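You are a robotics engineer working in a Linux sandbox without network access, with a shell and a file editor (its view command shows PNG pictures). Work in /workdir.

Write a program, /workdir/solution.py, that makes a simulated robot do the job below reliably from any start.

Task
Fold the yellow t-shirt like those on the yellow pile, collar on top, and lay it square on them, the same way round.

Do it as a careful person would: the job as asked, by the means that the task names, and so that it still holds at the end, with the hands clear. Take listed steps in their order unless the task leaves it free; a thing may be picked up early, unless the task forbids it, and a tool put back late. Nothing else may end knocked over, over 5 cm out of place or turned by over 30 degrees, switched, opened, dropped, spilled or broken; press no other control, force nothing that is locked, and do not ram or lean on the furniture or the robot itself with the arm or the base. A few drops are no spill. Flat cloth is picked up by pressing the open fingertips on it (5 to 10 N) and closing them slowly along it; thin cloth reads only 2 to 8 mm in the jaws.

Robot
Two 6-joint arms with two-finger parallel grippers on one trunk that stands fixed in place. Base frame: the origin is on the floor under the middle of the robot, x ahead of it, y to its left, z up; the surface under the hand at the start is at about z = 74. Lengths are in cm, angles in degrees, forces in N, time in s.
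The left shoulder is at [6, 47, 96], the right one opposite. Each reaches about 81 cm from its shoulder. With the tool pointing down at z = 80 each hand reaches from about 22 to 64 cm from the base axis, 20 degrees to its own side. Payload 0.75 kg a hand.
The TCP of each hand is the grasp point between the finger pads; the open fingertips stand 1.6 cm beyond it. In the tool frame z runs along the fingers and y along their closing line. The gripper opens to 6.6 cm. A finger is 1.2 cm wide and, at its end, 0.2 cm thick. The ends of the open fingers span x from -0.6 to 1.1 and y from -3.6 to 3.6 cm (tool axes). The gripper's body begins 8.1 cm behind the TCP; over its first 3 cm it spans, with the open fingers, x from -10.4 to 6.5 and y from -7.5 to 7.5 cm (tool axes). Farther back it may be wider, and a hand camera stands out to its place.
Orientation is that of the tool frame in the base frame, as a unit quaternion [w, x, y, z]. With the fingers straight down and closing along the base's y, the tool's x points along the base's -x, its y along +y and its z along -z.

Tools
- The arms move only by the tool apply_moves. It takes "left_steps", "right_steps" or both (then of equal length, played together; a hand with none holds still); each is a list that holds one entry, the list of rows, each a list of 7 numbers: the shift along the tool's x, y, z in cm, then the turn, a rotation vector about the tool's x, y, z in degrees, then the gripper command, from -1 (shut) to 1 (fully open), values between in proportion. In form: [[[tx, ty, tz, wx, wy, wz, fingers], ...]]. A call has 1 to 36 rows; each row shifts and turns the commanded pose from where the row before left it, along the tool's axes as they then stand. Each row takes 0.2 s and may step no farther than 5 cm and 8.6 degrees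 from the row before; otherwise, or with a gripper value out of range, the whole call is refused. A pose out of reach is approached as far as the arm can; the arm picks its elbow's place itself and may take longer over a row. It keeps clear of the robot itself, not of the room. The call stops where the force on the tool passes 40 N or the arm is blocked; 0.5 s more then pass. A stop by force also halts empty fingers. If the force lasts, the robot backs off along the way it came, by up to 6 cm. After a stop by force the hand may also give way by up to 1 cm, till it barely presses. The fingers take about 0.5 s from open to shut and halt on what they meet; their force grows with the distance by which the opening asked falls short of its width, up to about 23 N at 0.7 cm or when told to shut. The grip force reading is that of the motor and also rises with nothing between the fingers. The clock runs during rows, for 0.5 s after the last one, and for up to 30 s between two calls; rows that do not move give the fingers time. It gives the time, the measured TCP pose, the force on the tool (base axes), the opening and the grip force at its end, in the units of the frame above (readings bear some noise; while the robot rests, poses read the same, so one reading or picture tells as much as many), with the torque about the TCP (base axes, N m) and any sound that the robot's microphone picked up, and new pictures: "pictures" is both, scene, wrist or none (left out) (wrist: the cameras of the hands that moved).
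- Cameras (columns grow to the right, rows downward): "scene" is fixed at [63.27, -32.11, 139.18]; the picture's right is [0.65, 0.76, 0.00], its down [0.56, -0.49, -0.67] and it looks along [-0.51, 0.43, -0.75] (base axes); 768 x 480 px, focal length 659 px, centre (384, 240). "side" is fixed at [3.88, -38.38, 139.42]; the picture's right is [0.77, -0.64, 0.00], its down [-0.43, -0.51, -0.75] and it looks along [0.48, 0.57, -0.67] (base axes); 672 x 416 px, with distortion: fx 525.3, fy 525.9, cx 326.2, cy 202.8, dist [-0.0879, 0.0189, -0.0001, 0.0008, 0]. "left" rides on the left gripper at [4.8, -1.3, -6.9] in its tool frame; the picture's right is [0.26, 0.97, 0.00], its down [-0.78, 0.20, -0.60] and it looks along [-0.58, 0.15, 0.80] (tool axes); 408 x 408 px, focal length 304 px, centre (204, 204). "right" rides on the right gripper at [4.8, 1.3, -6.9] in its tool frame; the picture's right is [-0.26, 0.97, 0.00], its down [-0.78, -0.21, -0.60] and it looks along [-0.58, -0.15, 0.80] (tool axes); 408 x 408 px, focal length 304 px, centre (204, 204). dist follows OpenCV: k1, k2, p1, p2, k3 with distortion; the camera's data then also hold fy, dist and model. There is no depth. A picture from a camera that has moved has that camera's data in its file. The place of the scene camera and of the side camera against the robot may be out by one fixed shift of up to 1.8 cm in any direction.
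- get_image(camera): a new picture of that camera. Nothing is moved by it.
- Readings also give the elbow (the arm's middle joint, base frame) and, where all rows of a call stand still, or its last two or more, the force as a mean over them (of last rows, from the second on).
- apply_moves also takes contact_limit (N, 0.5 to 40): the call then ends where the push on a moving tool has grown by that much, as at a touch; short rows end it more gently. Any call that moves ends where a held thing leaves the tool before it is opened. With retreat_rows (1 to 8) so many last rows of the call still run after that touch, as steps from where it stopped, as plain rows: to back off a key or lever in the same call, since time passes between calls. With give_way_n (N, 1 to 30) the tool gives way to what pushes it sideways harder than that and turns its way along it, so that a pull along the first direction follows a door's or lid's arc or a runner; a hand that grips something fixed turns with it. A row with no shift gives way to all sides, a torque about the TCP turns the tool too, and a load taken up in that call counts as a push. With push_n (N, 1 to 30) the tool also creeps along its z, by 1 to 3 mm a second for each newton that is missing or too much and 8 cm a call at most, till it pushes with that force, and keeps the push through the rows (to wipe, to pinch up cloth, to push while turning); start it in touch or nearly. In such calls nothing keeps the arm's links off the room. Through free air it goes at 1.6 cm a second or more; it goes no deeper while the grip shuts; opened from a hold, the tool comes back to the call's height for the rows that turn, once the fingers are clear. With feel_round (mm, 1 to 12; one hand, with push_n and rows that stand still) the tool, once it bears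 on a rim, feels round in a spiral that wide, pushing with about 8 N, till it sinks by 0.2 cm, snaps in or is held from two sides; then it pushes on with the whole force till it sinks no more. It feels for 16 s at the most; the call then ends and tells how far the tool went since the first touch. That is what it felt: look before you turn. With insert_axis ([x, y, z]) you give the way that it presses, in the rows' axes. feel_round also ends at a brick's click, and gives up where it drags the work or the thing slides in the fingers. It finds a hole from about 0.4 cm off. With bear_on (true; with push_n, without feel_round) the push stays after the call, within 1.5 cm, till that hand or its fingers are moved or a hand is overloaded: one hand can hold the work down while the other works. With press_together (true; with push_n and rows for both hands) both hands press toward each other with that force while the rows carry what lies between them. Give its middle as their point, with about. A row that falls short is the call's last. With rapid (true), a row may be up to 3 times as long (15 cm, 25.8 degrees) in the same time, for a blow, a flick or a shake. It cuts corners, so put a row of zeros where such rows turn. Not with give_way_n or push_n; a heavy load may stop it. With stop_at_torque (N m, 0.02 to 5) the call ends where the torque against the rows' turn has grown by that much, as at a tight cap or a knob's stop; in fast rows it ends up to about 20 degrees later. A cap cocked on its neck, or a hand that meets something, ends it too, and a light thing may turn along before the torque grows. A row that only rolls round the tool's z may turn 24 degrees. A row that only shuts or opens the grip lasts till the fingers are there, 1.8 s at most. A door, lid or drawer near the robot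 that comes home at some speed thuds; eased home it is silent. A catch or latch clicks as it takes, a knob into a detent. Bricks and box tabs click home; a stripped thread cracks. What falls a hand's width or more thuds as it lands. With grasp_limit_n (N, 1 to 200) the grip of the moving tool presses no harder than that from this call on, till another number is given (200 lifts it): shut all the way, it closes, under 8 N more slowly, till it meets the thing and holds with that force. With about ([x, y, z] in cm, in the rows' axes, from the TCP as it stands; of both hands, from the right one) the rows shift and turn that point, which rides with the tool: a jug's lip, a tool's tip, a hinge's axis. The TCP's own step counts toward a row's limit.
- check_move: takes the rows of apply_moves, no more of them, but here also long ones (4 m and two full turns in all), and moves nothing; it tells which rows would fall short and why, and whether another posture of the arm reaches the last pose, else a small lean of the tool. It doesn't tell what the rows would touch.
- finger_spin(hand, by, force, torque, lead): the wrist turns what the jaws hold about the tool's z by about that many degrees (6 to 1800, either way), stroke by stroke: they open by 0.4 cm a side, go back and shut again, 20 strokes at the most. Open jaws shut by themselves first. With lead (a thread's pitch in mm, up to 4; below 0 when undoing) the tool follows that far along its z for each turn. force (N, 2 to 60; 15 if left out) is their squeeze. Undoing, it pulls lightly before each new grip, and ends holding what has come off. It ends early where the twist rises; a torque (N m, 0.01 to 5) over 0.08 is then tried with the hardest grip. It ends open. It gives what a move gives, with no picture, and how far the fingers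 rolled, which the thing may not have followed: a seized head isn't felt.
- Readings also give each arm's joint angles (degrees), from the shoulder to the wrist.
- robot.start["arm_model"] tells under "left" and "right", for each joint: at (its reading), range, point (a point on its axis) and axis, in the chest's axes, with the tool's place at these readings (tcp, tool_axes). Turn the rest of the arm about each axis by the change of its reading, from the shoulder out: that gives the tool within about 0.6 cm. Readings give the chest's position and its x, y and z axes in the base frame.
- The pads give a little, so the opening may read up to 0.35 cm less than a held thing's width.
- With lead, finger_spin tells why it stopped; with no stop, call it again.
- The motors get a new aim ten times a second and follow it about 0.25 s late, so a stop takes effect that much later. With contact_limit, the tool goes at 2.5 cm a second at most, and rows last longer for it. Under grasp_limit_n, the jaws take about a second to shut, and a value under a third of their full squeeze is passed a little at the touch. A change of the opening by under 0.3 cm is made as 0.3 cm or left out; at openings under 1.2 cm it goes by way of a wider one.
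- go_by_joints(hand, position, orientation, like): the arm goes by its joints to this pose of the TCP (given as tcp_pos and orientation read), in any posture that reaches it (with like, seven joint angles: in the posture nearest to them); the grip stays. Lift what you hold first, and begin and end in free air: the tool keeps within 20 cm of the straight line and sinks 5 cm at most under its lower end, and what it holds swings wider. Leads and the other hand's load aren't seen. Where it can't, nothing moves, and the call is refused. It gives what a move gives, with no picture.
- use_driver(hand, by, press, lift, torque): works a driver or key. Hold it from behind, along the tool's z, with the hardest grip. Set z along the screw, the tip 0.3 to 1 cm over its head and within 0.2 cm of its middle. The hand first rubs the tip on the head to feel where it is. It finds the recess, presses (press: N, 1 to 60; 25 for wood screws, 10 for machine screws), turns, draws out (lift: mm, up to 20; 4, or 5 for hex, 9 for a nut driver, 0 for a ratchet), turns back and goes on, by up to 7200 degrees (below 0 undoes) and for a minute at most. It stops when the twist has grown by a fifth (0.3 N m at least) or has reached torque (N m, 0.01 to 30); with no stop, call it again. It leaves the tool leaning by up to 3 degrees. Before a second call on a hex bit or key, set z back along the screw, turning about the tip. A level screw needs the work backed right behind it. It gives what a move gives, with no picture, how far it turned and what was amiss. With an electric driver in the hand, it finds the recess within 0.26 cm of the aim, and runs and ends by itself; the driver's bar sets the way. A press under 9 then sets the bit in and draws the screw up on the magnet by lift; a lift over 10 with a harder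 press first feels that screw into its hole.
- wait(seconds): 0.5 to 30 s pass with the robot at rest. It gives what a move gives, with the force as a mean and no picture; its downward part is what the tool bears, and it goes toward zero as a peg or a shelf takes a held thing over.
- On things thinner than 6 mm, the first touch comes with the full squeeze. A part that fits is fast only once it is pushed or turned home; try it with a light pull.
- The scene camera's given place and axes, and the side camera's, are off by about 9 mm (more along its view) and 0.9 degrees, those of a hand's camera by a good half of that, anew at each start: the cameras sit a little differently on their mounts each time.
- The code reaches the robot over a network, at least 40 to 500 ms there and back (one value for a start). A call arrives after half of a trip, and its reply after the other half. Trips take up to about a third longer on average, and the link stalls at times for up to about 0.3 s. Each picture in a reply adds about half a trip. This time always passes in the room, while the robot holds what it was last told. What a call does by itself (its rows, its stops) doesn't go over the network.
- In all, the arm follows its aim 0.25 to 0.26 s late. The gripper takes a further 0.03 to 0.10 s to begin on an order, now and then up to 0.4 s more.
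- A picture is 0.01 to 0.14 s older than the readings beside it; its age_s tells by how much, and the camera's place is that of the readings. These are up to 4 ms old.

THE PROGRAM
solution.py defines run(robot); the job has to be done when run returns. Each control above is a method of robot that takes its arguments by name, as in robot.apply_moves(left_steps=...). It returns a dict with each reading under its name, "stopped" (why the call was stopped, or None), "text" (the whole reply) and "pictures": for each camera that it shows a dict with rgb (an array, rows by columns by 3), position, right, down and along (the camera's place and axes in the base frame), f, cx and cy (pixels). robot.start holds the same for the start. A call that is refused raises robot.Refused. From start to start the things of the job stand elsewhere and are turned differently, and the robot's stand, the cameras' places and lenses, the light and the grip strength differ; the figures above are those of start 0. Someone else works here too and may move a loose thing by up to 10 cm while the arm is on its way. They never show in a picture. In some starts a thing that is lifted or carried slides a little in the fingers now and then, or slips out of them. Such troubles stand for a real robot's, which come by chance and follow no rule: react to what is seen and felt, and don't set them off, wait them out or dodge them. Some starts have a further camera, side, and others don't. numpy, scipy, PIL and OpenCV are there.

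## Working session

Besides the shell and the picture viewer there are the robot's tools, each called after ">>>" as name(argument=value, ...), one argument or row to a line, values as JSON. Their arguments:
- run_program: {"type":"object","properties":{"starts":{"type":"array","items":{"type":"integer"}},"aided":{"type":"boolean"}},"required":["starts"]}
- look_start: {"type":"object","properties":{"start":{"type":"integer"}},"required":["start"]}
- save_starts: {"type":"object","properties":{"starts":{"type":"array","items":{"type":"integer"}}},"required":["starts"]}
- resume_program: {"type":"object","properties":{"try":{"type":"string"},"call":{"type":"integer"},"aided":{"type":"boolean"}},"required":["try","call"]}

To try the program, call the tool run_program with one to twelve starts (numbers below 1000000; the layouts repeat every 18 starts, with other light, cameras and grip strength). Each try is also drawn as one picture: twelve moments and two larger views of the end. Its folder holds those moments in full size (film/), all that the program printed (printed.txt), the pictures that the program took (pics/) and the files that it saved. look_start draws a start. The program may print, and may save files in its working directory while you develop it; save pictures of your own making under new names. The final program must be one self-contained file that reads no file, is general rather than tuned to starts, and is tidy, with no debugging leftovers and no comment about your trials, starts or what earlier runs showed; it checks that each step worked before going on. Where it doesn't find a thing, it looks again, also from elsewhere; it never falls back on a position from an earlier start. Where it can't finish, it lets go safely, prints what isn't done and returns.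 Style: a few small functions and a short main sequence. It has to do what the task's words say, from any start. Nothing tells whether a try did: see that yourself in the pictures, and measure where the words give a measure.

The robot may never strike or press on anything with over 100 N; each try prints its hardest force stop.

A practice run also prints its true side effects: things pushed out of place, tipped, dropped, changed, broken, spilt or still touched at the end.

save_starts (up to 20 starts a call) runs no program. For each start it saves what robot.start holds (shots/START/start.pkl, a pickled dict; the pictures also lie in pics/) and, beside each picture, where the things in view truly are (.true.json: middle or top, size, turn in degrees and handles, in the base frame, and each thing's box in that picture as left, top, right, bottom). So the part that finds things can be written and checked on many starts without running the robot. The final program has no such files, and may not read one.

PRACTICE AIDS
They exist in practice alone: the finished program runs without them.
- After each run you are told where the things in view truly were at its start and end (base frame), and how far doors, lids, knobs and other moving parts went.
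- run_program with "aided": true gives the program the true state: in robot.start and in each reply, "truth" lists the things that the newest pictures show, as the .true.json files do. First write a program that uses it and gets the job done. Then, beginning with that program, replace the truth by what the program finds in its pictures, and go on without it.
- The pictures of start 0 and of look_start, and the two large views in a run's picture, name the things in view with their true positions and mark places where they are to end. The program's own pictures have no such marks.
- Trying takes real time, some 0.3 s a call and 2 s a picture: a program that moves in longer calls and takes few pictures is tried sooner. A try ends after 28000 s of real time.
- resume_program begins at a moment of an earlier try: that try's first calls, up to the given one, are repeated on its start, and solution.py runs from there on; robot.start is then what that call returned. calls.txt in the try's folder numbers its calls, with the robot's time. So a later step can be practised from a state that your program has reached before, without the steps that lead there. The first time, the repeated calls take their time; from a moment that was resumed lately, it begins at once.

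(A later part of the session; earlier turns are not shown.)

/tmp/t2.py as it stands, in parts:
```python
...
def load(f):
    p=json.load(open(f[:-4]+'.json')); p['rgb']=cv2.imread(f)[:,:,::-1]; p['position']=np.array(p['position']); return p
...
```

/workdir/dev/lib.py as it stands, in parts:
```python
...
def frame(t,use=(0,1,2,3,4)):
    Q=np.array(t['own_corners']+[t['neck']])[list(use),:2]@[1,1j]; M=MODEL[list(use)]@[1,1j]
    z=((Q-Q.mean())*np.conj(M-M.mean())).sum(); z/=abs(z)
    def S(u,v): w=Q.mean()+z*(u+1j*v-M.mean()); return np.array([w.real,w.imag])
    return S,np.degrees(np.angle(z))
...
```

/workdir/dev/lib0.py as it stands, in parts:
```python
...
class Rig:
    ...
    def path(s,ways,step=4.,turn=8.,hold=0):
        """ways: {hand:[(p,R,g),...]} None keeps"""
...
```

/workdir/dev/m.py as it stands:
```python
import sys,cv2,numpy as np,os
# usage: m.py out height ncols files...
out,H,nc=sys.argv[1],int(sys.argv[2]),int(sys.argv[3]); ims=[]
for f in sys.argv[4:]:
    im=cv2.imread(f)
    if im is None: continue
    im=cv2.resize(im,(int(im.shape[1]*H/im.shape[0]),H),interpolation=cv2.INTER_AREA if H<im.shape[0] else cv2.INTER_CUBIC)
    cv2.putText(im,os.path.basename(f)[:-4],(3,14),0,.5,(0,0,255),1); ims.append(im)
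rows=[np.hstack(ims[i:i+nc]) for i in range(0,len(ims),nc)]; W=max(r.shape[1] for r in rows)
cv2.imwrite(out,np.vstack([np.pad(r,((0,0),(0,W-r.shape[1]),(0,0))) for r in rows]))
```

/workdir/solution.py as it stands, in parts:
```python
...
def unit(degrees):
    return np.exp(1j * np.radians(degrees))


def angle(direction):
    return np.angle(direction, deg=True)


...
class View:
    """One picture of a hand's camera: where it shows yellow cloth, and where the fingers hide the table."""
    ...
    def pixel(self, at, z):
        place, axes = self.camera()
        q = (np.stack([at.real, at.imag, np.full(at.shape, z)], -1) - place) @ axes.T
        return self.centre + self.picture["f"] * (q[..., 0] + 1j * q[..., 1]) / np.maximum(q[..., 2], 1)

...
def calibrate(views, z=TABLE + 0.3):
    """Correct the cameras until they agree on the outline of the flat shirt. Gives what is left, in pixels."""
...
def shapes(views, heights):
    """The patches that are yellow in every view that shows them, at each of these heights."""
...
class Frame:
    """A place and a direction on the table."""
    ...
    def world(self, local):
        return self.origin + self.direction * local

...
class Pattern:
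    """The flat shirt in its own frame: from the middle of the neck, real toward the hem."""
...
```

View /tmp/a.png

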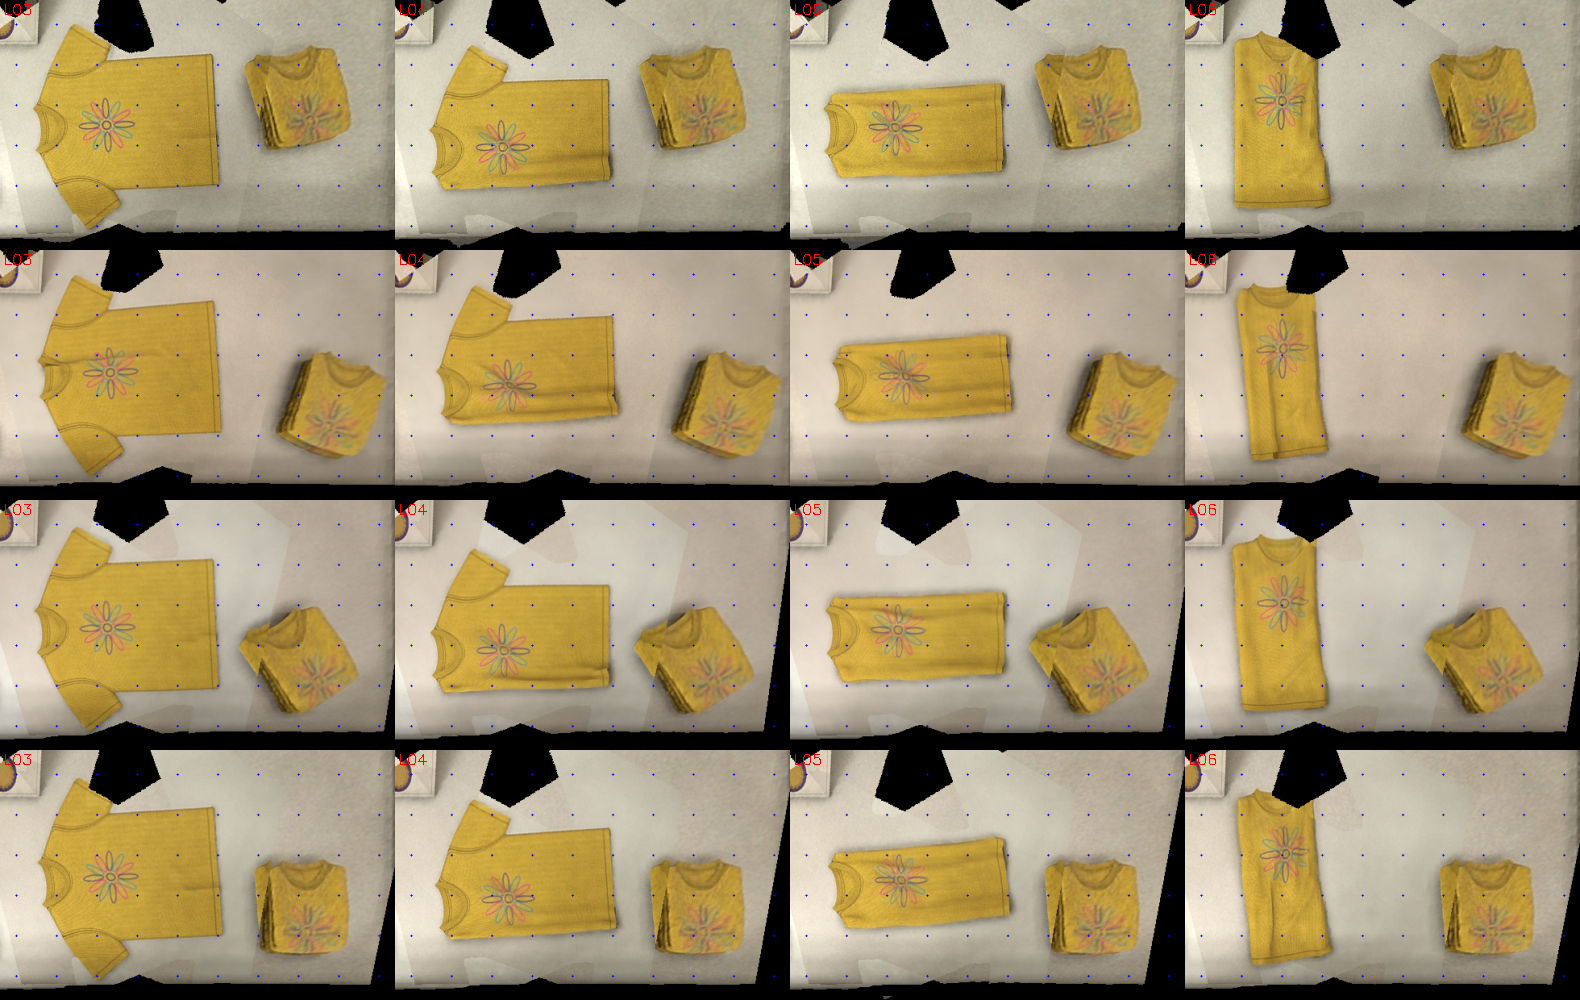

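```bash
cd /workdir && grep -hE "PROF|FIT" runs/011_start{6,10,13,14}/log.txt | cut -c1-190; python3 dev/m.py /tmp/a.png 300 3 runs/011_start10/L{08,10,11}.png runs/011_start13/L{08,10}.png runs/011_start10/L12.png runs/011_start14/L{08,10}.png runs/011_start6/L08.png; ls runs/011_start10/film
```

```text
PROF 43.8+23.2j -86.5 u -1.5 42.7 lo [-15.3 -24.4 -22.2 -15.8 -15.9 -15.9 -16.  -16.1] hi [15.8 25.  22.7 16.1 16.  16.1 16.1 16. ]
FIT _fitted 43.5+23.5j -86.0 misfit 0.69 from 45.0+22.8j -90.0
PROF 46.6+23.3j -88.6 u -1.5 42.3 lo [-17.4 -17.3 -17.2 -17.  -16.9 -16.6 -16.2 -16.1] hi [ 8.4 17.2 14.6  8.5  8.6  8.7  8.6  8.4]
FIT _fitted 38.0+23.5j -87.4 misfit 0.59 from 39.5+23.3j -86.0
PROF 41.8+23.2j -86.4 u -1.5 42.4 lo [ -9.8  -9.9 -10.  -10.6 -10.7 -10.7 -10.6 -10.2] hi [10.6 10.5 10.6 10.8 10.7 10.6 10.7 10.6]
PROF 66.3+10.5j -179.3 u -1.5 41.8 lo [-11.3 -11.4 -11.2 -11.5 -11.6 -11.4 -11.7 -11.3] hi [ 5.9  8.9  8.6  8.7  9.2 10.6 11.3 11. ]
FIT pile/_fitted 51.3-37.3j 9.4 misfit 1.77 from 50.6-37.9j 14.0
FIT pile/_fitted 41.8-17.6j 21.2 misfit 2.87 from 40.1-16.7j 21.0
PROF 66.3+10.4j -179.3 u -1.5 41.8 lo [-11.4 -11.5 -11.3 -11.9 -11.7 -11.8 -11.8 -11.4] hi [ 5.8  8.8  8.5  8.9  9.3 10.5 11.2 11.1]
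PROF 44.2+22.3j -86.7 u -1.5 42.3 lo [-15.2 -24.  -22.  -15.1 -15.5 -15.5 -15.6 -15.6] hi [16.6 24.3 22.  15.9 16.1 16.3 16.3 16.5]
FIT _fitted 45.1+22.7j -87.1 misfit 0.82 from 45.0+22.7j -90.0
PROF 49.4+21.7j -87.3 u -1.5 42.3 lo [-16.6 -16.8 -16.9 -16.9 -16.9 -16.6 -16.4 -16.2] hi [ 8.4 17.  14.   7.9  7.9  7.9  7.9  7.6]
FIT _fitted 40.5+21.9j -86.3 misfit 0.74 from 43.6+22.7j -87.1
PROF 42.6+21.2j -86.3 u -1.5 41.7 lo [-9.4 -9.5 -9.3 -9.4 -9.5 -9.4 -9.2 -9. ] hi [9.5 9.4 9.5 9.6 9.6 9.5 9.6 9.2]
PROF 66.3+11.9j -174.4 u -1.5 41.7 lo [-9.7 -9.5 -9.3 -9.3 -9.4 -9.4 -9.6 -9.4] hi [9.6 9.1 8.6 8.6 8.3 8.5 9.  8.7]
FIT pile/_fitted 38.0-45.1j -25.3 misfit 1.84 from 37.1-45.4j -17.8
FIT pile/_fitted 36.4-16.9j 7.4 misfit 3.12 from 37.7-15.2j 7.7
PROF 66.0+11.9j -174.6 u -1.5 41.5 lo [-9.5 -9.5 -9.3 -9.3 -9.3 -9.3 -9.4 -9.3] hi [9.4 8.9 8.6 8.6 8.1 8.7 9.  6.5]
FIT pile/_fitted 35.8-17.0j 7.1 misfit 0.36 from 35.8-17.0j 7.5
FIT pile/_fitted 36.1-22.2j -3.9 misfit 1.74 from 36.6-21.9j -4.0
FIT pile/_fitted 33.4-41.8j -22.2 misfit 1.16 from 32.5-43.0j -26.6
PROF 43.4+23.0j -87.2 u -1.5 42.4 lo [-14.8 -23.9 -22.6 -15.6 -15.9 -15.9 -15.9 -16. ] hi [15.5 24.7 22.5 15.7 15.7 15.7 15.6 15.6]
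FIT _fitted 42.9+23.1j -86.0 misfit 0.93 from 45.0+22.7j -90.0
PROF 46.0+22.8j -90.0 u -1.5 41.8 lo [-17.5 -17.3 -16.8 -16.5 -16.8 -16.5 -16.2 -15.8] hi [ 9.5 17.5 14.5  8.5  8.7  8.5  8.5  8.5]
FIT _fitted 37.5+23.3j -88.9 misfit 0.81 from 38.9+22.8j -86.0
PROF 41.1+22.7j -87.9 u -1.5 42.1 lo [-10.2  -9.9  -9.9 -10.4 -10.1  -9.7  -9.5  -8.4] hi [10.3 10.3 10.1 10.2 10.2 10.3 10.3 10.1]
PROF 65.5+12.4j -175.7 u -1.5 41.8 lo [-10.1 -10.  -10.2 -10.6 -10.2 -10.2 -10.3  -7.9] hi [10.2 10.1  9.4  9.3  9.6  9.9 10.5 10.1]
FIT pile/_fitted 34.5-38.1j 27.9 misfit 1.77 from 35.9-38.1j 33.0
FIT pile/_fitted 35.6-14.1j 1.2 misfit 2.96 from 37.0-12.6j 1.6
PROF 65.5+12.6j -175.3 u -1.5 41.9 lo [ -9.9  -9.9 -10.1 -10.5 -10.2 -10.2 -10.4  -7.5] hi [10.4 10.   9.5  9.3  9.6  9.9 10.5 10. ]
FIT pile/_fitted 35.3-14.0j 3.3 misfit 0.90 from 35.4-13.4j 1.1
PROF 43.2+21.9j -85.6 u -1.5 42.0 lo [-14.5 -23.5 -22.9 -15.8 -15.7 -15.9 -16.1 -16.2] hi [16.  24.9 21.  15.3 15.4 15.2 15.3 15.1]
FIT _fitted 43.1+22.1j -85.2 misfit 0.95 from 45.0+22.5j -90.0
PROF 45.8+22.0j -86.6 u -1.5 42.1 lo [-16.8 -16.9 -16.9 -16.8 -16.9 -16.7 -16.5 -16.3] hi [ 9.  16.9 14.1  8.   8.   8.1  8.1  8. ]
FIT _fitted 37.0+22.0j -85.5 misfit 0.59 from 39.1+21.8j -85.2
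PROF 40.5+21.6j -84.4 u -1.5 41.6 lo [-8.9 -9.4 -9.2 -9.7 -9.8 -9.5 -9.3 -8.8] hi [9.7 9.5 9.4 9.4 9.4 9.4 9.6 9.3]
PROF 64.7+12.7j -172.9 u -1.5 41.3 lo [-8.7 -9.1 -9.1 -9.6 -9.7 -9.5 -9.6 -8. ] hi [9.6 9.5 8.8 8.6 9.1 9.5 9.5 6.4]
FIT pile/_fitted 37.3-38.1j -3.0 misfit 1.97 from 36.5-38.5j -0.0
FIT pile/_fitted 37.0-16.9j 10.8 misfit 3.21 from 35.4-15.5j 10.5
PROF 64.7+12.7j -172.9 u -1.5 41.3 lo [-8.8 -9.1 -9.2 -9.6 -9.6 -9.5 -9.6 -8. ] hi [9.6 9.2 8.8 8.6 9.2 9.5 9.5 6.4]
FIT pile/_fitted 36.4-16.8j 12.1 misfit 1.25 from 35.6-16.8j 13.4
00_0s.png
01_14s.png
02_30s.png
03_51s.png
04_67s.png
05_81s.png
06_95s.png
07_108s.png
08_121s.png
09_149s.png
10_167s.png
11_183s.png
```

View /tmp/a.png

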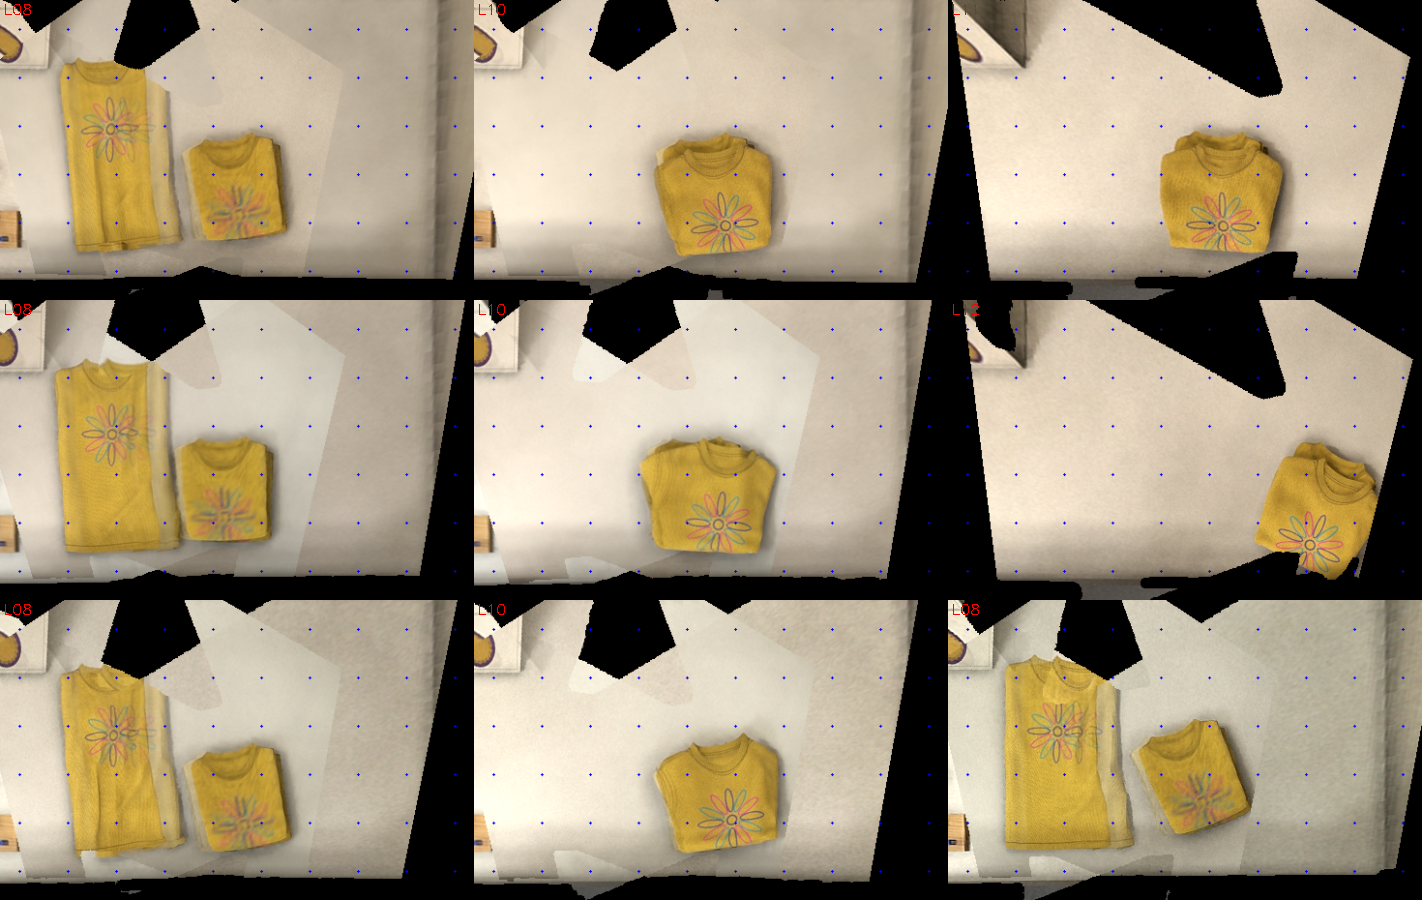

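```bash
cd /workdir && ls runs/011_start{6,13,14}/film | tr '\n' ' '; python3 dev/m.py /tmp/a.png 420 3 runs/011_start10/film/{09,10}* runs/011_start6/film/{10,11}* runs/011_start13/film/11* runs/011_start14/film/11*
```

```text
runs/011_start13/film: 00_0s.png 01_10s.png 02_23s.png 03_37s.png 04_54s.png 05_70s.png 06_91s.png 07_104s.png 08_117s.png 09_136s.png 10_152s.png 11_162s.png  runs/011_start14/film: 00_0s.png 01_10s.png 02_23s.png 03_37s.png 04_53s.png 05_70s.png 06_91s.png 07_103s.png 08_117s.png 09_135s.png 10_151s.png 11_162s.png  runs/011_start6/film: 00_0s.png 01_10s.png 02_23s.png 03_37s.png 04_52s.png 05_65s.png 06_87s.png 07_102s.png 08_116s.png 09_130s.png 10_150s.png 11_164s.png 
```

View /tmp/a.png

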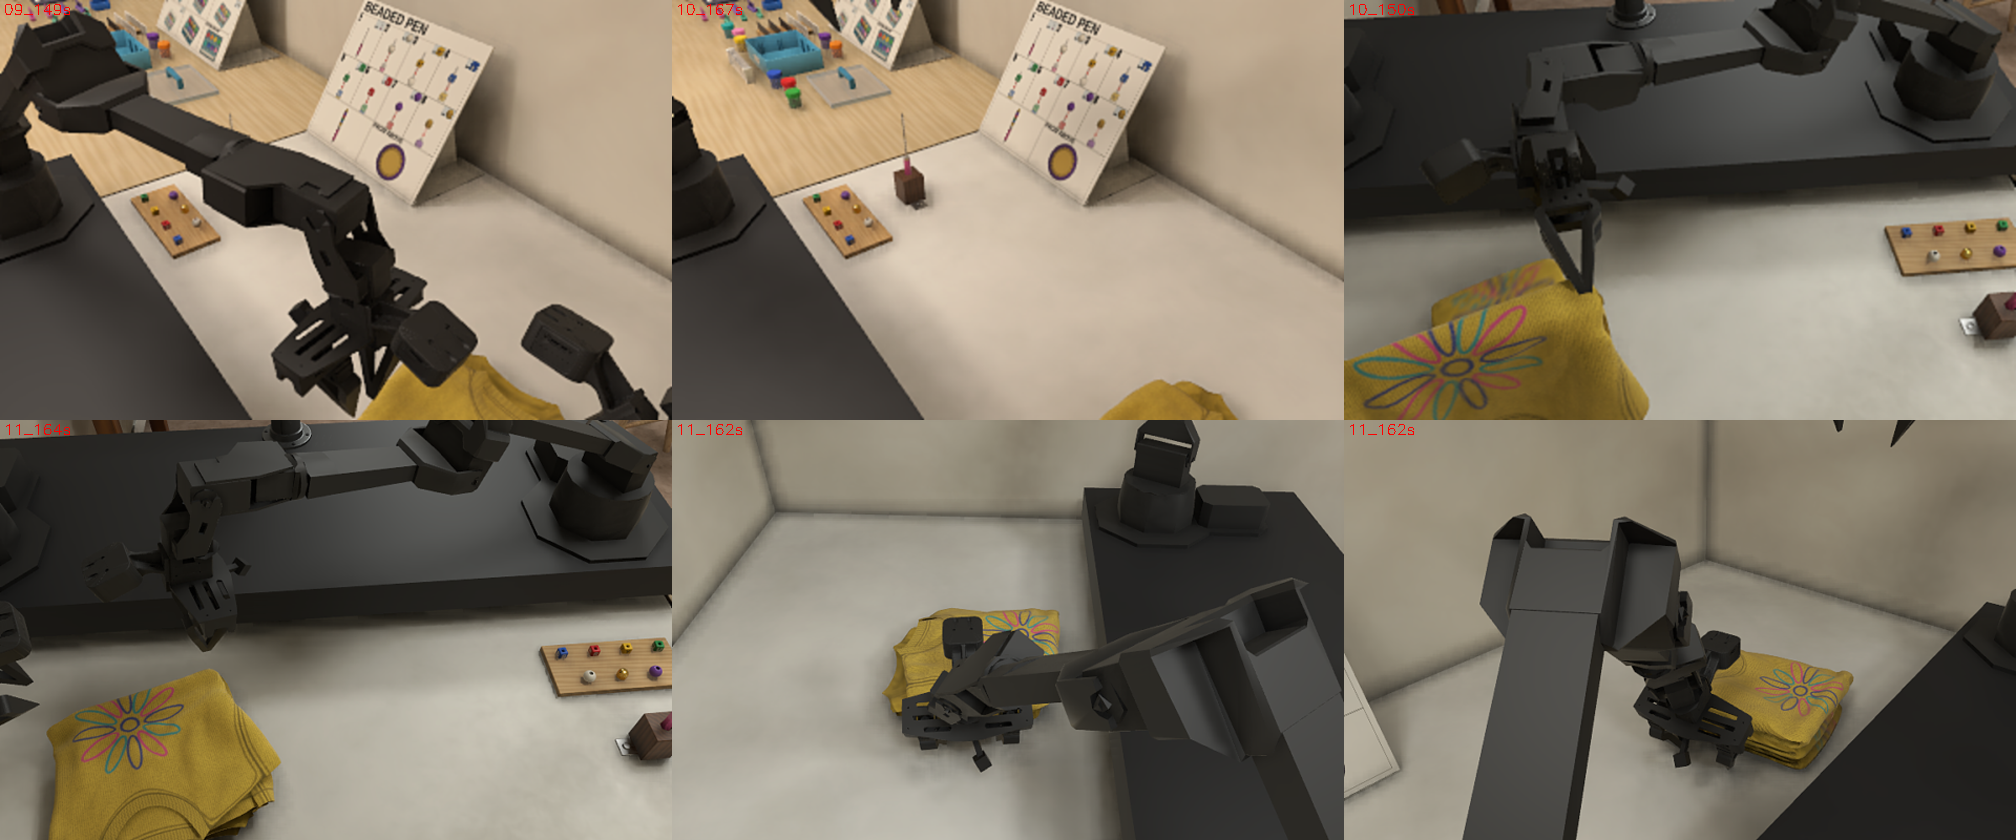

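```bash
cd /workdir && for s in 6 10 13 14; do grep -hE "LOOK (4|5|6|10) " runs/011_start$s/log.txt | cut -c1-200 | sed 's/views_//'; done; python3 - <<'E'
import json
print([t for t in json.load(open('shots/10/pics/000_scene.true.json'))['things'] if 'shirt' in t['name']])
E
grep fold_onto runs/011_start10/log.txt | cut -c1-170
```

```text
LOOK 4 call 19 _cloth/cloth [('neck', [38.4, 23.4, 74.2], 'hem', [[36.7, -18.5, 74.2], [56.0, -19.0, 74.2]], 'top', 76.0)]
LOOK 5 call 27 _cloth/cloth [('neck', [43.6, 23.8, 74.2], 'hem', [[36.7, -18.2, 74.1], [49.3, -18.9, 74.2]], 'top', 76.3)]
LOOK 6 call 34 _cloth/cloth [('neck', [66.4, 9.5, 74.2], 'hem', [[24.7, 17.3, 74.2], [24.2, 0.8, 74.2]], 'top', 76.3)]
LOOK 4 call 19 _cloth/cloth [('neck', [40.3, 22.0, 74.2], 'hem', [[40.5, -20.6, 74.2], [59.6, -19.6, 74.2]], 'top', 76.4)]
LOOK 5 call 27 _cloth/cloth [('neck', [42.2, 22.1, 74.2], 'hem', [[40.4, -20.5, 74.2], [49.5, -19.8, 74.2]], 'top', 76.5)]
LOOK 6 call 34 _cloth/cloth [('neck', [66.5, 12.2, 74.2], 'hem', [[23.8, 12.2, 74.2], [25.3, 3.0, 74.2]], 'top', 76.1)]
LOOK 10 call 54 pile [('neck', [44.4, -15.6, 78.3], 'hem', [[42.1, -7.5, 79.1], [43.8, -25.2, 76.7]], 'top', 81.6), ([37.8, -14.5, 77.1], -81.0), ([38.3, -15.1, 75.0], -83.0)]
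LOOK 4 call 19 _cloth/cloth [('neck', [38.1, 23.2, 74.2], 'hem', [[35.0, -19.0, 74.2], [54.9, -19.5, 74.2]], 'top', 76.3), ([35.8, -37.7, 77.1], -58.0), ([36.1, -38.9, 75.0], -61.0)]
LOOK 5 call 27 _cloth/cloth [('neck', [43.5, 23.2, 74.2], 'hem', [[36.3, -19.0, 74.2], [46.4, -19.7, 74.2]], 'top', 76.2), ([35.8, -37.7, 77.1], -58.0), ([36.1, -38.9, 75.0], -61.0)]
LOOK 6 call 34 _cloth/cloth [('neck', [66.4, 9.4, 74.2], 'hem', [[24.5, 15.2, 74.2], [24.0, 3.1, 74.2]], 'top', 76.2), ([35.8, -37.7, 77.1], -58.0), ([36.1, -38.9, 75.0], -61.0)]
LOOK 10 call 54 pile [('neck', [45.5, -19.2, 78.3], 'hem', [[43.0, -5.1, 78.9], [42.3, -26.1, 74.9]], 'top', 81.1), ([37.5, -12.4, 77.1], -88.0), ([37.5, -13.4, 75.0], -90.0)]
LOOK 4 call 19 _cloth/cloth [('neck', [37.5, 22.1, 74.2], 'hem', [[37.2, -20.9, 74.2], [57.2, -19.4, 74.2]], 'top', 76.0), ([37.1, -38.7, 77.1], -88.0), ([37.0, -39.5, 75.0], -91.0)]
LOOK 5 call 27 _cloth/cloth [('neck', [42.3, 22.5, 74.2], 'hem', [[39.7, -20.2, 74.2], [49.4, -19.6, 74.2]], 'top', 76.3), ([37.1, -38.7, 77.1], -88.0), ([37.0, -39.5, 75.0], -91.0)]
LOOK 6 call 34 _cloth/cloth [('neck', [66.2, 10.8, 74.2], 'hem', [[23.8, 12.2, 74.2], [24.8, 0.9, 74.2]], 'top', 76.3), ([37.1, -38.7, 77.1], -88.0), ([37.0, -39.5, 75.0], -91.0)]
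LOOK 10 call 54 pile [('neck', [46.4, -17.0, 78.3], 'hem', [[42.7, -9.7, 79.6], [44.8, -25.6, 74.4]], 'top', 81.1), ([35.9, -15.4, 77.1], -79.0), ([36.3, -15.9, 75.0], -80.0)]
[{'name': 'yellow t-shirt', 'centre': [41.7, 2.0, 74.2], 'corners': [[65.7, -13.5, 74.2], [63.9, 19.8, 74.2], [28.9, 26.6, 74.3], [31.5, -23.8, 74.3]], 'top_z': 74.8, 'own_corners': [[65.7, -13.5, 74.2], [63.9, 19.8, 74.2], [28.9, 26.6, 74.3], [31.5, -23.8, 74.3]], 'lies_open': 1.0, 'neck': [21.4, 0.9, 74.2], 'box': [258, 271, 680, 480]}, {'name': 'folded yellow t-shirt', 'centre': [37.8, -45.2, 77.1], 'size': [18.9, 22.9, 2.1], 'yaw': -109.0, 'tilt': 0, 'foot_top_z': [76.1, 78.2]}, {'name': 'folded yellow t-shirt', 'centre': [37.3, -45.8, 75.0], 'size': [18.9, 22.9, 2.1], 'yaw': -111.0, 'tilt': 0, 'foot_top_z': [73.8, 76.2]}]
 45 fold_onto/pinch/hover t=119 l [ 45.4  17.5  78.6 -84.6   0.   12.    0.5] off [-0.2 -0.   0.  -0.2 -0.3 -0.2] F [0.  0.1 1.8] w 5.11 
 45 fold_onto/pinch/hover t=119 r [46.7  3.2 78.6 95.4 -2.  26.   0.5] off [-0.7 -0.2 -0.6  0.7  0.2 -0.8] F [-1.6 -1.6  0.7] w 5.08 
 46 fold_onto/pinch/hover t=121 l [ 45.4  17.5  75.2 -84.6   0.   12.    0.5] off [-0.2 -0.  -0.1 -0.1 -0.2 -0.3] F [1.  0.  1.8] w 4.81 
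 46 fold_onto/pinch/hover t=121 r [46.7  3.2 75.2 95.4 -2.  26.   0.5] off [-0.7 -0.3 -0.5  0.8  0.3 -0.9] F [-5.  -5.6  4.1] w 4.78 
 47 fold_onto/pinch t=123 l [ 45.4  17.5  75.2 -84.6   0.   12.    0.5] off [-0.1 -0.  -0.7  0.  -0.  -0.1] F [-2.4  1.8  9.7] w 4.78 
 47 fold_onto/pinch t=123 r [46.7  3.2 75.2 95.4 -2.  26.   0.5] off [-0.5 -0.1 -0.6  0.7  0.2 -0.6] F [-4.6 -5.7  7.2] w 4.78 
 48 fold_onto/pinch t=132 l [ 45.2  17.5  74.5 -84.5  -0.   11.9  -1. ] off [ 0.  -0.1  0.   0.2  0.1  0.2] F [-0.9  0.4  6.9] w 0.64 
 48 fold_onto/pinch t=132 r [46.2  3.1 74.6 96.2 -1.8 25.4 -1. ] off [ 0.4  0.3 -0.  -0.1 -0.5  0.6] F [-3.  -3.1  6.8] w 0.62 
PINCH fold_onto/pinch [0.64, 0.62]
 49 fold_onto t=136 l [ 45.3  17.9 103.2 -84.6  10.   12.   -1. ] off [-0.1  0.1 -1.9 -0.4 -2.1 -1.6] F [ 0.3 -0.4 -2. ] w 0.62 
 49 fold_onto t=136 r [ 46.8   2.8 103.2  95.4 -22.   26.   -1. ] off [-0.2  0.1 -3.2  0.8  2.3 -2.2] F [ 0.7  1.5 -1.9] w 0.62 
 50 fold_onto t=140 l [ 45.8  -8.  103.2 -82.6  71.   12.   -1. ] off [-0.2  0.1 -1.1 -3.7 -0.8 -3.7] F [-1.9  5.4  0.4] w 0.48 
 50 fold_onto t=140 r [ 47.7 -23.1 103.2  97.4 -25.   26.   -1. ] off [-0.1  0.2 -1.4  0.4  1.7 -0.8] F [4.1 3.1 0.2] w 0.62 
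 51 fold_onto t=146 l [ 25.2 -10.7  79.8 -82.6 -20.   12.   -1. ] off [ 0.1  0.2 -0.2 -0.   0.4 -0.4] F [ 1.1 -1.7  1.7] w 0.44 
 51 fold_onto t=146 r [ 27.1 -25.8  79.8  97.4  20.   26.   -1. ] off [-0.1 -0.1 -0.1 -0.1  0.  -0.2] F [1.1 0.2 1.3] w 0.46 
 52 fold_onto t=148 l [ 26.2 -10.6  90.2 -82.6   2.   12.   -0.2] off [-0.3  0.5 -2.8 -0.6 -0.8 -2.9] F [ 0.9 -2.1 -2. ] w 2.65 
 52 fold_onto t=148 r [ 28.1 -25.6  90.2  97.4  20.   26.   -0.2] off [-0.8 -0.  -1.  -0.1  1.7 -0.6] F [ 0.8  0.9 -2.3] w 2.6 
```

```bash
cd /workdir && for s in 0 2 3 7 13; do grep -hE "turn_cloth t=|^FIT _f" runs/011_start$s/log.txt | head -7 | grep -v " 88\| 80\. " | cut -c1-150 | sed 's/turn_cloth//'; done;  python3 dev/m.py /tmp/a.png 250 4 runs/011_start{0,2,3,7}/L03.png runs/011_start{2,7}/L04.png runs/011_start13/film/09* runs/011_start14/film/09*
```

```text
  7  t=16 l [ 31.8  -7.6  73.7 -64.7   0.    6.    1. ] off [ 0.2 -0.3  0.7 -0.2  0.2  0.4] F [ 0.4 -0.7  3.5] w 6.59 
  7  t=16 r [56.  -6.1 73.7 39.2  0.  18.   1. ] off [ 0.3  0.3  0.9  0.2 -0.2  0.5] F [-4.3 -3.1  6.8] w 6.59 
  8  t=22 l [  45.    10.6   73.7 -158.1    0.     0.     1. ] off [-0.5 -0.9  0.5 -0.3  0.6 -0. ] F [-2.5 -0.2  6.1] w 6.59 
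  8  t=22 r [ 45.  -15.3  73.7 -54.2   0.    0.    1. ] off [ 0.9  0.2  0.6 -0.5  0.9 -0.1] F [4.8 4.8 6.3] w 6.59 
FIT _fitted 36.3+17.3j -74.2 misfit 2.32 from 45.0+19.3j -90.0
  7  t=16 l [ 30.4   1.3  73.7 -62.    0.    0.    1. ] off [ 0.3 -0.3  0.6 -0.   0.2  0.6] F [ 0.5 -0.6  1.7] w 6.6 
  7  t=16 r [54.3  2.7 73.7 45.8  0.  40.   1. ] off [0.3 0.3 1.  0.1 0.2 0.8] F [-5.  -4.3  7.6] w 6.6 
  8  t=22 l [  45.    13.8   73.7 -155.4    0.     0.     1. ] off [-0.4 -0.7  0.6 -0.4  0.8 -0.1] F [-3.9  2.4  3.8] w 6.6 
  8  t=22 r [ 45.  -11.8  73.7 -47.6   0.    0.    1. ] off [ 0.8  0.   0.4 -0.3  0.6 -0.1] F [4.9 3.3 6.6] w 6.57 
FIT _fitted 43.1+21.9j -84.1 misfit 1.39 from 45.0+22.4j -90.0
FIT _fitted 39.4+21.7j -82.8 misfit 0.65 from 41.6+21.8j -84.1
  7  t=17 l [ 30.8  -3.8  73.7 -64.    0.    0.    1. ] off [ 0.3 -0.1  0.9 -0.1  0.3  0.3] F [-4.   5.4  8.6] w 6.6 
  7  t=17 r [55.1 -2.5 73.7 42.2  0.  24.   1. ] off [0.4 0.5 1.  0.3 0.  0.5] F [-3.1 -3.7  6.8] w 6.6 
  8  t=23 l [  45.    14.    73.7 -157.2    0.     0.     1. ] off [-0.5 -1.   0.7 -0.9  1.1  0.2] F [-4.1  0.8  6.6] w 6.6 
  8  t=23 r [ 45.  -12.   73.7 -50.9   0.    0.    1. ] off [ 1.2 -0.3  0.7  0.2  1.   0.2] F [5.2 2.6 9.1] w 6.58 
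FIT _fitted 37.9+21.4j -76.8 misfit 1.29 from 45.0+22.7j -90.0
  7  t=17 l [ 31.2   1.7  73.7 -60.9   0.    0.    1. ] off [ 0.4 -0.   0.6 -0.   0.8  0.3] F [-0.2  0.6  5. ] w 6.6 
  7  t=17 r [55.3  3.1 73.7 45.4  0.  50.   1. ] off [ 0.4  0.4  1.5  0.5 -0.5  1.1] F [-5.  -3.8 10.6] w 6.6 
  8  t=22 l [  45.    13.9   73.7 -154.1    0.     0.     1. ] off [-0.2 -0.4  0.7 -0.   0.4 -0.4] F [-4.3  2.5  5.3] w 6.6 
  8  t=22 r [ 45.  -11.9  73.7 -47.8   0.    0.    1. ] off [ 0.6  0.1  0.3 -0.4  0.7 -0.3] F [5.9 4.  5.5] w 6.6 
FIT _fitted 43.7+23.1j -82.4 misfit 2.06 from 45.0+22.5j -90.0
FIT _fitted 37.5+22.2j -79.7 misfit 0.83 from 42.3+22.9j -82.4
  7  t=17 l [ 31.2   1.7  73.7 -60.9   0.    0.    1. ] off [ 0.4 -0.3  0.9 -0.   0.2  0.6] F [ 0.2 -0.1  6.8] w 6.59 
  7  t=17 r [55.5  3.2 73.7 45.4  0.  50.   1. ] off [ 0.3  0.3  1.   0.1 -0.2  0.7] F [-4.9 -5.7  7.9] w 6.59 
  8  t=23 l [  45.    13.9   73.7 -154.3    0.     0.     1. ] off [-0.6 -0.9  0.6 -0.   0.7  0.4] F [-5.2  1.9  5. ] w 6.59 
  8  t=23 r [ 45.  -11.9  73.7 -48.    0.    0.    1. ] off [ 0.9  0.2  0.6 -0.1  0.9 -0.2] F [6.1 4.1 8.5] w 6.55 
FIT _fitted 42.9+23.1j -86.0 misfit 0.93 from 45.0+22.7j -90.0
FIT _fitted 37.5+23.3j -88.9 misfit 0.81 from 38.9+22.8j -86.0
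 30  t=86 l [41.4 14.6 73.7 57.4  0.   0.   1. ] off [ 0.1 -0.2  0.8 -0.  -0.5 -0.1] F [-2.6  2.9 16.8] w 6.59 
```

View /tmp/a.png

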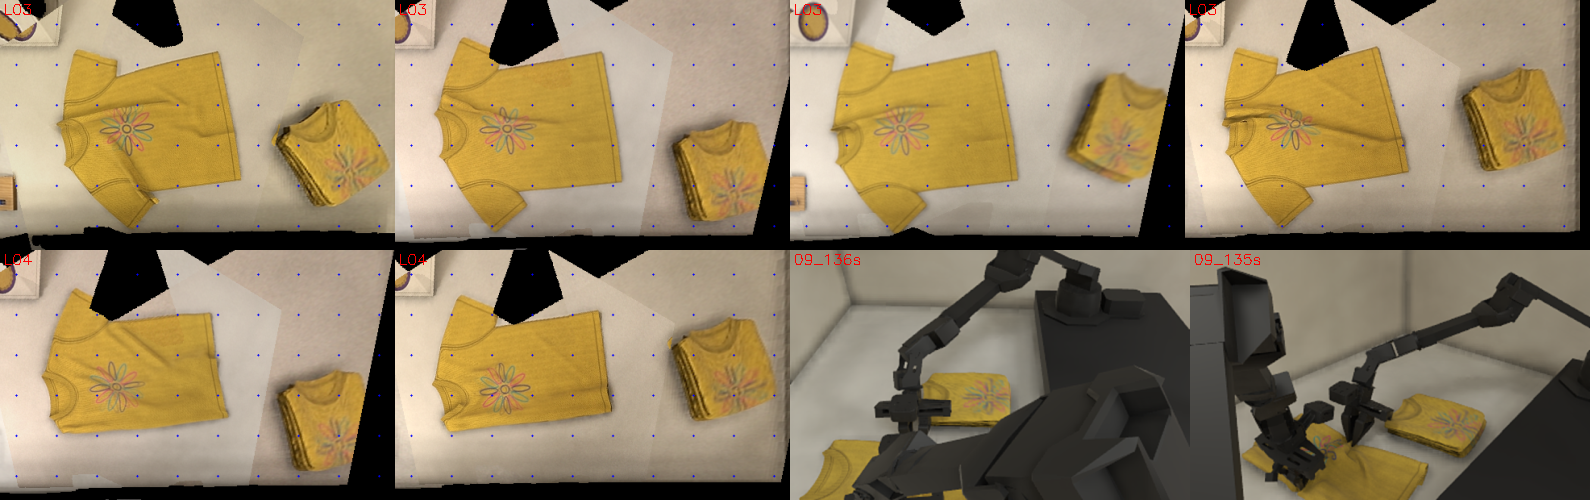

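```bash
cd /workdir && grep -n -A32 "def spin" runs/009_start1/solution.py | head -60; grep -n "spin(" runs/009_start1/solution.py runs/005_start8/solution.py; grep -E "spin|press" runs/009_start7/log.txt | head -8 | cut -c1-170
```

```text
91:def spin(r,c2=(43,3.),pull=.8):
92-    S,a=frame(r.shirt()); A,B=S(9,3),S(33,-6)
93-    L,R=P(*A,82,a),P(*B,82,a+180,0,-28)
94-    r.go('above',left=[W(r.p['left'],z=95),L,W(L,z=77)],right=[W(r.p['right'],z=95,yaw=90),R,W(R,z=77)],hold=1)
95-    r.by('down',z=73.7,opt=dict(step=.8,hold=1))
96-    C=S(20,0); Ls=[];Rs=[]; e=(A-B)/np.linalg.norm(A-B)
97-    for t in np.linspace(0,1,13)[1:]:
98-        d=(-94-a)*t; Q=Rot.from_euler('z',d,degrees=True); c=C+(np.array(c2)-C)*t; k=pull*min(1,3*t)*e
99-        Ls.append(P(*(c+Q.apply([*(A+k-C),0])[:2]),73.7,a+d)); Rs.append(P(*(c+Q.apply([*(B-k-C),0])[:2]),73.7,a+180+d,0,-28*(1-t)))
100-    r.go('spin',left=Ls,right=Rs,step=2.5,hold=1)
101-    r.by('up',dz=8); r.snap(['scene'])
102-def under(r,sg,S,a,g,tilt,lean,h,drag,uh,uc,zrel):
103-    A,B=S(uc,sg*9.45),S(uh,sg*9.45)
104-    L,R=P(*A,0,a,0,lean,g),P(*B,0,a+180,0,lean,g)
105-    pinch(r,{'left':L,'right':R})
106-    n=S(0,-sg)-S(0,0); e=S(1,0)-S(0,0)
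107-    def w(d,z,t,gg=-1,pull=.5): return dict(left=W(L,x=(A+d*n-pull*e)[0],y=(A+d*n-pull*e)[1],z=z,tilt=-sg*t,g=gg),right=W(R,x=(B+d*n+pull*e)[0],y=(B+d*n+pull*e)[1],z=z,tilt=sg*t,g=gg))
108-    def go(tag,ws,**k): r.go(tag,{h:[x[h] for x in ws] for h in HANDS},**k)
109-    go('fold',[w(2,79,10),w(h*.75,75+h,tilt),w(h*.75,75+h,tilt),w(h*.75-3,73+h,tilt),w(3,79.5,tilt),w(1.5,77.5,tilt),w(-drag+2,zrel,tilt)],step=2.2,hold=1)
110-    go('open',[w(-drag+2,zrel,tilt,-.3),w(-drag+.5,zrel+3,tilt-5,-.3),w(-drag+1,88,5,0)],step=2.5)
111-def calm(p,tilt,sg):
112-    while tilt>0:
113-        j=joints('right',W(p,tilt=sg*tilt)); w=p[:3]-21.6*ori(W(p,tilt=sg*tilt)).as_matrix()[:,2]
114-        if j[4]>18 and w[0]>22.5: break
115-        tilt-=1
116-    return tilt
117-PILES={0:(37.2,-45.5,-57),1:(42.4,-41.2,-121),2:(34.1,-44,-75),3:(44.6,-45.1,-113),4:(57.6,-51.8,-117),5:(38.7,-43.3,-117),6:(50.4,-37.5,-76),7:(46,-45,-71),8:(39.8,-42.4,-120),9:(44.9,-42.2,-114),10:(37.8,-45.2,-109),11:(58.3,-47.7,-89),12:(41.6,-41.2,-82),13:(35.8,-37.7,-58),14:(37.1,-38.7,-88),15:(51.7,-41.6,-113),16:(39,-47.8,-103),17:(36.3,-45,-118)}
118-def fit(h,p,key='tilt'):
119-    for d in sorted(range(-60,61),key=abs):
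120-        q=W(p,**{'d'+key:d}); j=joints(h,q)
121-        if j[2]<58.8 and j[1]<67: return q
122-    return p
123-def strip(r,c2=(41.5,1.5),g=0,h1=20,h2=17,uc=3.5):
runs/009_start1/solution.py:91:def spin(r,c2=(43,3.),pull=.8):
runs/009_start1/solution.py:124:    spin(r,c2); S,a=frame(r.shirt())
runs/005_start8/solution.py:87:def spin(r,c2=(43,3.)):
runs/005_start8/solution.py:116:        spin(r,(41.5,3)); S,a=frame(r.shirt())
```

```bash
cd /workdir && cat > /tmp/fe.py <<'E'
import numpy as np, scipy.sparse as sp, scipy.sparse.linalg as sl, cv2, itertools
from scipy.ndimage import gaussian_filter
h=1.0; U=np.arange(-1,45,h); V=np.arange(-26,26.1,h)
half=[(0,0),(-1,6),(3.2,15.5),(8.8,25.2),(18,20.5),(15.5,16.65),(43.5,16.65)]
poly=np.array(half+[(u,-v) for u,v in half[::-1]],np.float32)
M=np.array([[cv2.pointPolygonTest(poly,(u+h/2,v+h/2),False)>0 for v in V[:-1]] for u in U[:-1]])
idx=-np.ones((len(U),len(V)),int); E=np.argwhere(M); cs=[(0,0),(1,0),(1,1),(0,1)]
for i,j in E:
    for a,b in cs: idx[i+a,j+b]=0
N=(idx==0).sum(); idx[idx==0]=np.arange(N); P=(U[:,None]+1j*V[None,:])[idx>=0]
D=np.array([[1,.1,0],[.1,1,0],[0,0,.2]])
def Bm(x,y):
    dN=np.array([[-(1-y),(1-y),y,-y],[-(1-x),-x,x,(1-x)]]); B=np.zeros((3,8)); B[0,::2]=dN[0];B[1,1::2]=dN[1];B[2,::2]=dN[1];B[2,1::2]=dN[0]; return B
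ke=sum(Bm(x,y).T@D@Bm(x,y)/4 for x in(.21,.79) for y in(.21,.79))
dof=np.array([[2*idx[i+a,j+b]+k for a,b in cs for k in(0,1)] for i,j in E])
K=sp.coo_matrix((np.tile(ke.ravel(),len(E)),(np.repeat(dof,8,1).ravel(),np.tile(dof,8).ravel()))).tocsc()
def case(A,B,C,T,ya=1j,yb=1j):
    v=-1j*(P-C); f=-v/(abs(v)+1); F=np.c_[f.real,f.imag].ravel(); k=np.zeros(2*N); e=(A-B)/abs(A-B)
    for q,s,y in((A,1,ya),(B,-1,yb)):
        for d in(-3.3,3.3):
            w=np.exp(-abs(P-q-d*y)**2/2); w/=w.sum(); k+=np.repeat(w,2)*2e-2; F+=np.c_[w*e.real,w*e.imag].ravel()*s*T/2
    x=sl.spsolve(K+sp.diags(k),F); s=(D@Bm(.5,.5)@x[dof].T); S=np.zeros((3,)+M.shape); S[:,M]=s
    S=np.array([gaussian_filter(a,2.5) for a in S]); mn=((S[0]+S[1])/2-np.hypot((S[0]-S[1])/2,S[2]))*M
    i,j=np.unravel_index(mn.argmin(),mn.shape); return round(mn.min(),1),round(np.sqrt((np.minimum(mn,0)**2).sum()/M.sum()),1),(U[i],V[j])
C=20+0j
for A,B in[(9.5,34),(9+3j,33-6j),(6+8j,36-9j),(6+12j,38-12j),(9+12j,34-12j),(9+16j,30-12j),(4+5j,40-8j),(12+12j,28-12j),(9+18j,38-12j),(9+8j,33-8j),(12+8j,33-8j),(4+10j,33-12j)]:
    print(A,B,[case(A+0j,B+0j,C,T) for T in(0,600,1500)])
E
python3 /tmp/fe.py | sed 's/np.float64//g'
```

```text
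9.5 34 [((-29.0), (11.5), ((32.0), (-7.0))), ((-25.0), (8.9), ((9.0), (6.0))), ((-26.7), (9.2), ((8.0), (6.0)))]
(9+3j) (33-6j) [((-26.6), (11.3), ((28.0), (-10.0))), ((-23.7), (8.7), ((9.0), (9.0))), ((-28.5), (9.7), ((9.0), (9.0)))]
(6+8j) (36-9j) [((-24.1), (9.4), ((31.0), (-12.0))), ((-12.5), (6.4), ((25.0), (-1.0))), ((-22.8), (9.2), ((22.0), (-1.0)))]
(6+12j) (38-12j) [((-30.5), (10.0), ((31.0), (-15.0))), ((-12.4), (6.2), ((18.0), (-15.0))), ((-23.9), (9.9), ((25.0), (-1.0)))]
(9+12j) (34-12j) [((-29.9), (10.2), ((27.0), (-14.0))), ((-15.4), (7.0), ((18.0), (-15.0))), ((-25.9), (10.1), ((23.0), (-2.0)))]
(9+16j) (30-12j) [((-34.3), (10.9), ((16.0), (14.0))), ((-14.0), (7.1), ((24.0), (-11.0))), ((-24.5), (9.8), ((20.0), (0.0)))]
(4+5j) (40-8j) [((-24.0), (9.2), ((34.0), (-13.0))), ((-13.3), (5.7), ((5.0), (12.0))), ((-18.9), (8.1), ((26.0), (-1.0)))]
(12+12j) (28-12j) [((-29.9), (11.2), ((21.0), (-15.0))), ((-19.7), (8.2), ((19.0), (-15.0))), ((-24.3), (9.8), ((20.0), (-1.0)))]
(9+18j) (38-12j) [((-32.5), (10.8), ((31.0), (-14.0))), ((-18.4), (7.2), ((22.0), (-15.0))), ((-25.9), (10.4), ((27.0), (-1.0)))]
(9+8j) (33-8j) [((-26.7), (10.5), ((28.0), (-11.0))), ((-17.1), (7.8), ((27.0), (-11.0))), ((-24.7), (9.8), ((22.0), (-1.0)))]
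(12+8j) (33-8j) [((-32.1), (11.7), ((28.0), (-12.0))), ((-23.0), (9.1), ((27.0), (-11.0))), ((-26.1), (10.5), ((23.0), (-1.0)))]
(4+10j) (33-12j) [((-27.0), (9.7), ((8.0), (13.0))), ((-13.0), (6.4), ((7.0), (16.0))), ((-25.0), (9.8), ((17.0), (-1.0)))]
```

```bash
cd /workdir && ls runs/011_start13/pics | tr '\n' ' '; cat runs/011_start13/pics/001_right.json; cat > dev/off.py <<'E'
import sys,json,glob,re,cv2,numpy as np,importlib.util,os
sp=importlib.util.spec_from_file_location('s','/workdir/solution.py'); m=importlib.util.module_from_spec(sp); sp.loader.exec_module(m)
def pic(f):
    d=json.load(open(f[:-4]+'.json')); d={k:(np.array(v) if isinstance(v,list) else v) for k,v in d.items()}; d['rgb']=cv2.imread(f)[:,:,::-1].copy(); return d
def looks(run):
    "list of {name:picture} for wrist looks"
    out={}
    for f in sorted(glob.glob(f'/workdir/runs/{run}/pics/*_left.png')+glob.glob(f'/workdir/runs/{run}/pics/*_right.png'),key=os.path.basename):
        n=int(os.path.basename(f)[:3]); p=pic(f)
        if n==0: continue
        name='left' if f.endswith('left.png') else ('pile' if p['position'][1]<-38 else 'right')
        out.setdefault(n,{})[name]=p
    return list(out.values())
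def calib(run):
    L=looks(run); P={**L[0],**L[1]}; V=[m.View(P[k],np.zeros(6)) for k in('pile','left','right')]; fit=m.calibrate(V)
    E=dict(zip(('pile','left','right'),[v.error for v in V])); return [V]+[[m.View(p,E[k]) for k,p in l.items()] for l in L[2:]],fit
E
python3 - <<'E'
import sys; sys.path.insert(0,'/workdir/dev')
from off import *
ims=[]
for run,true in(('011_start13',[(35.8,-37.7,32),(37.5,-12.4,2)]),('011_start14',[(37.1,-38.7,2),(35.9,-15.4,11)])):
    W,fit=calib(run); print(fit,[v.error.round(1) for v in W[0]])
    P=m.Pattern(max(m.shapes(W[0][1:],[74.3]),key=lambda s:s.area)); print(P.frame.origin,m.angle(P.frame.direction),P.length,P.half_span,P.shape.area)
    for V,t in((W[5],true[0]),(W[6],true[1])):
        for v in V:
            im=v.picture['rgb'][:,:,::-1].copy(); F=m.Frame(t[0]+1j*t[1],m.unit(t[2])); c=F.world(np.array([11.45+9.45j,11.45-9.45j,-11.45-9.45j,-11.45+9.45j]))
            for z,col in((78.2,(0,0,255)),(74,(255,0,0))):
                p=v.pixel(c,z); cv2.polylines(im,[np.c_[p.real,p.imag].round().astype(np.int32)],True,col,1)
            cv2.drawContours(im,v.blobs,-1,(0,255,0),1); ims.append(im)
cv2.imwrite('/tmp/a.png',np.vstack([np.hstack(ims[:3]),np.hstack(ims[3:])]))
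E
```

```text
000_left.json 000_left.png 000_right.json 000_right.png 000_scene.json 000_scene.png 000_side.json 000_side.png 002_right.json 002_right.png 005_left.json 005_left.png 005_right.json 005_right.png 015_left.json 015_left.png 015_right.json 015_right.png 026_left.json 026_left.png 026_right.json 026_right.png 037_left.json 037_left.png 037_right.json 037_right.png 047_left.json 047_left.png 047_right.json 047_right.png 050_right.json 050_right.png 058_left.json 058_left.png 058_right.json 058_right.png 061_left.json 061_left.png 061_right.json 061_right.png 075_left.json 075_left.png 075_right.json 075_right.png 0.47068106950736066 [array([ 0. ,  0.1,  0.4,  0.5, -1.5,  0.7]), array([ 0.1, -0.3, -0.5,  0.5, -1.1,  3.3]), array([-0.2,  0.2,  0.4,  0.8, -1.4,  0.6])]
(21.69536836372517+1.1575540997762894j) 3.4448519823710013 43.361311890897404 25.776345227407475 1580.3125
0.4631261012934796 [array([-0.1,  0.2,  0.1,  0.1,  0.9,  2.9]), array([ 0.1, -0.2, -0. ,  1.7, -0.5,  0.5]), array([-0. , -0.1,  0.2, -0.1,  0.7,  3. ])]
(21.533259056899055+1.10477866972763j) 2.950799075223537 43.07682879742411 25.425032832492768 1550.0625cat: runs/011_start13/pics/001_right.json: No such file or directory
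```

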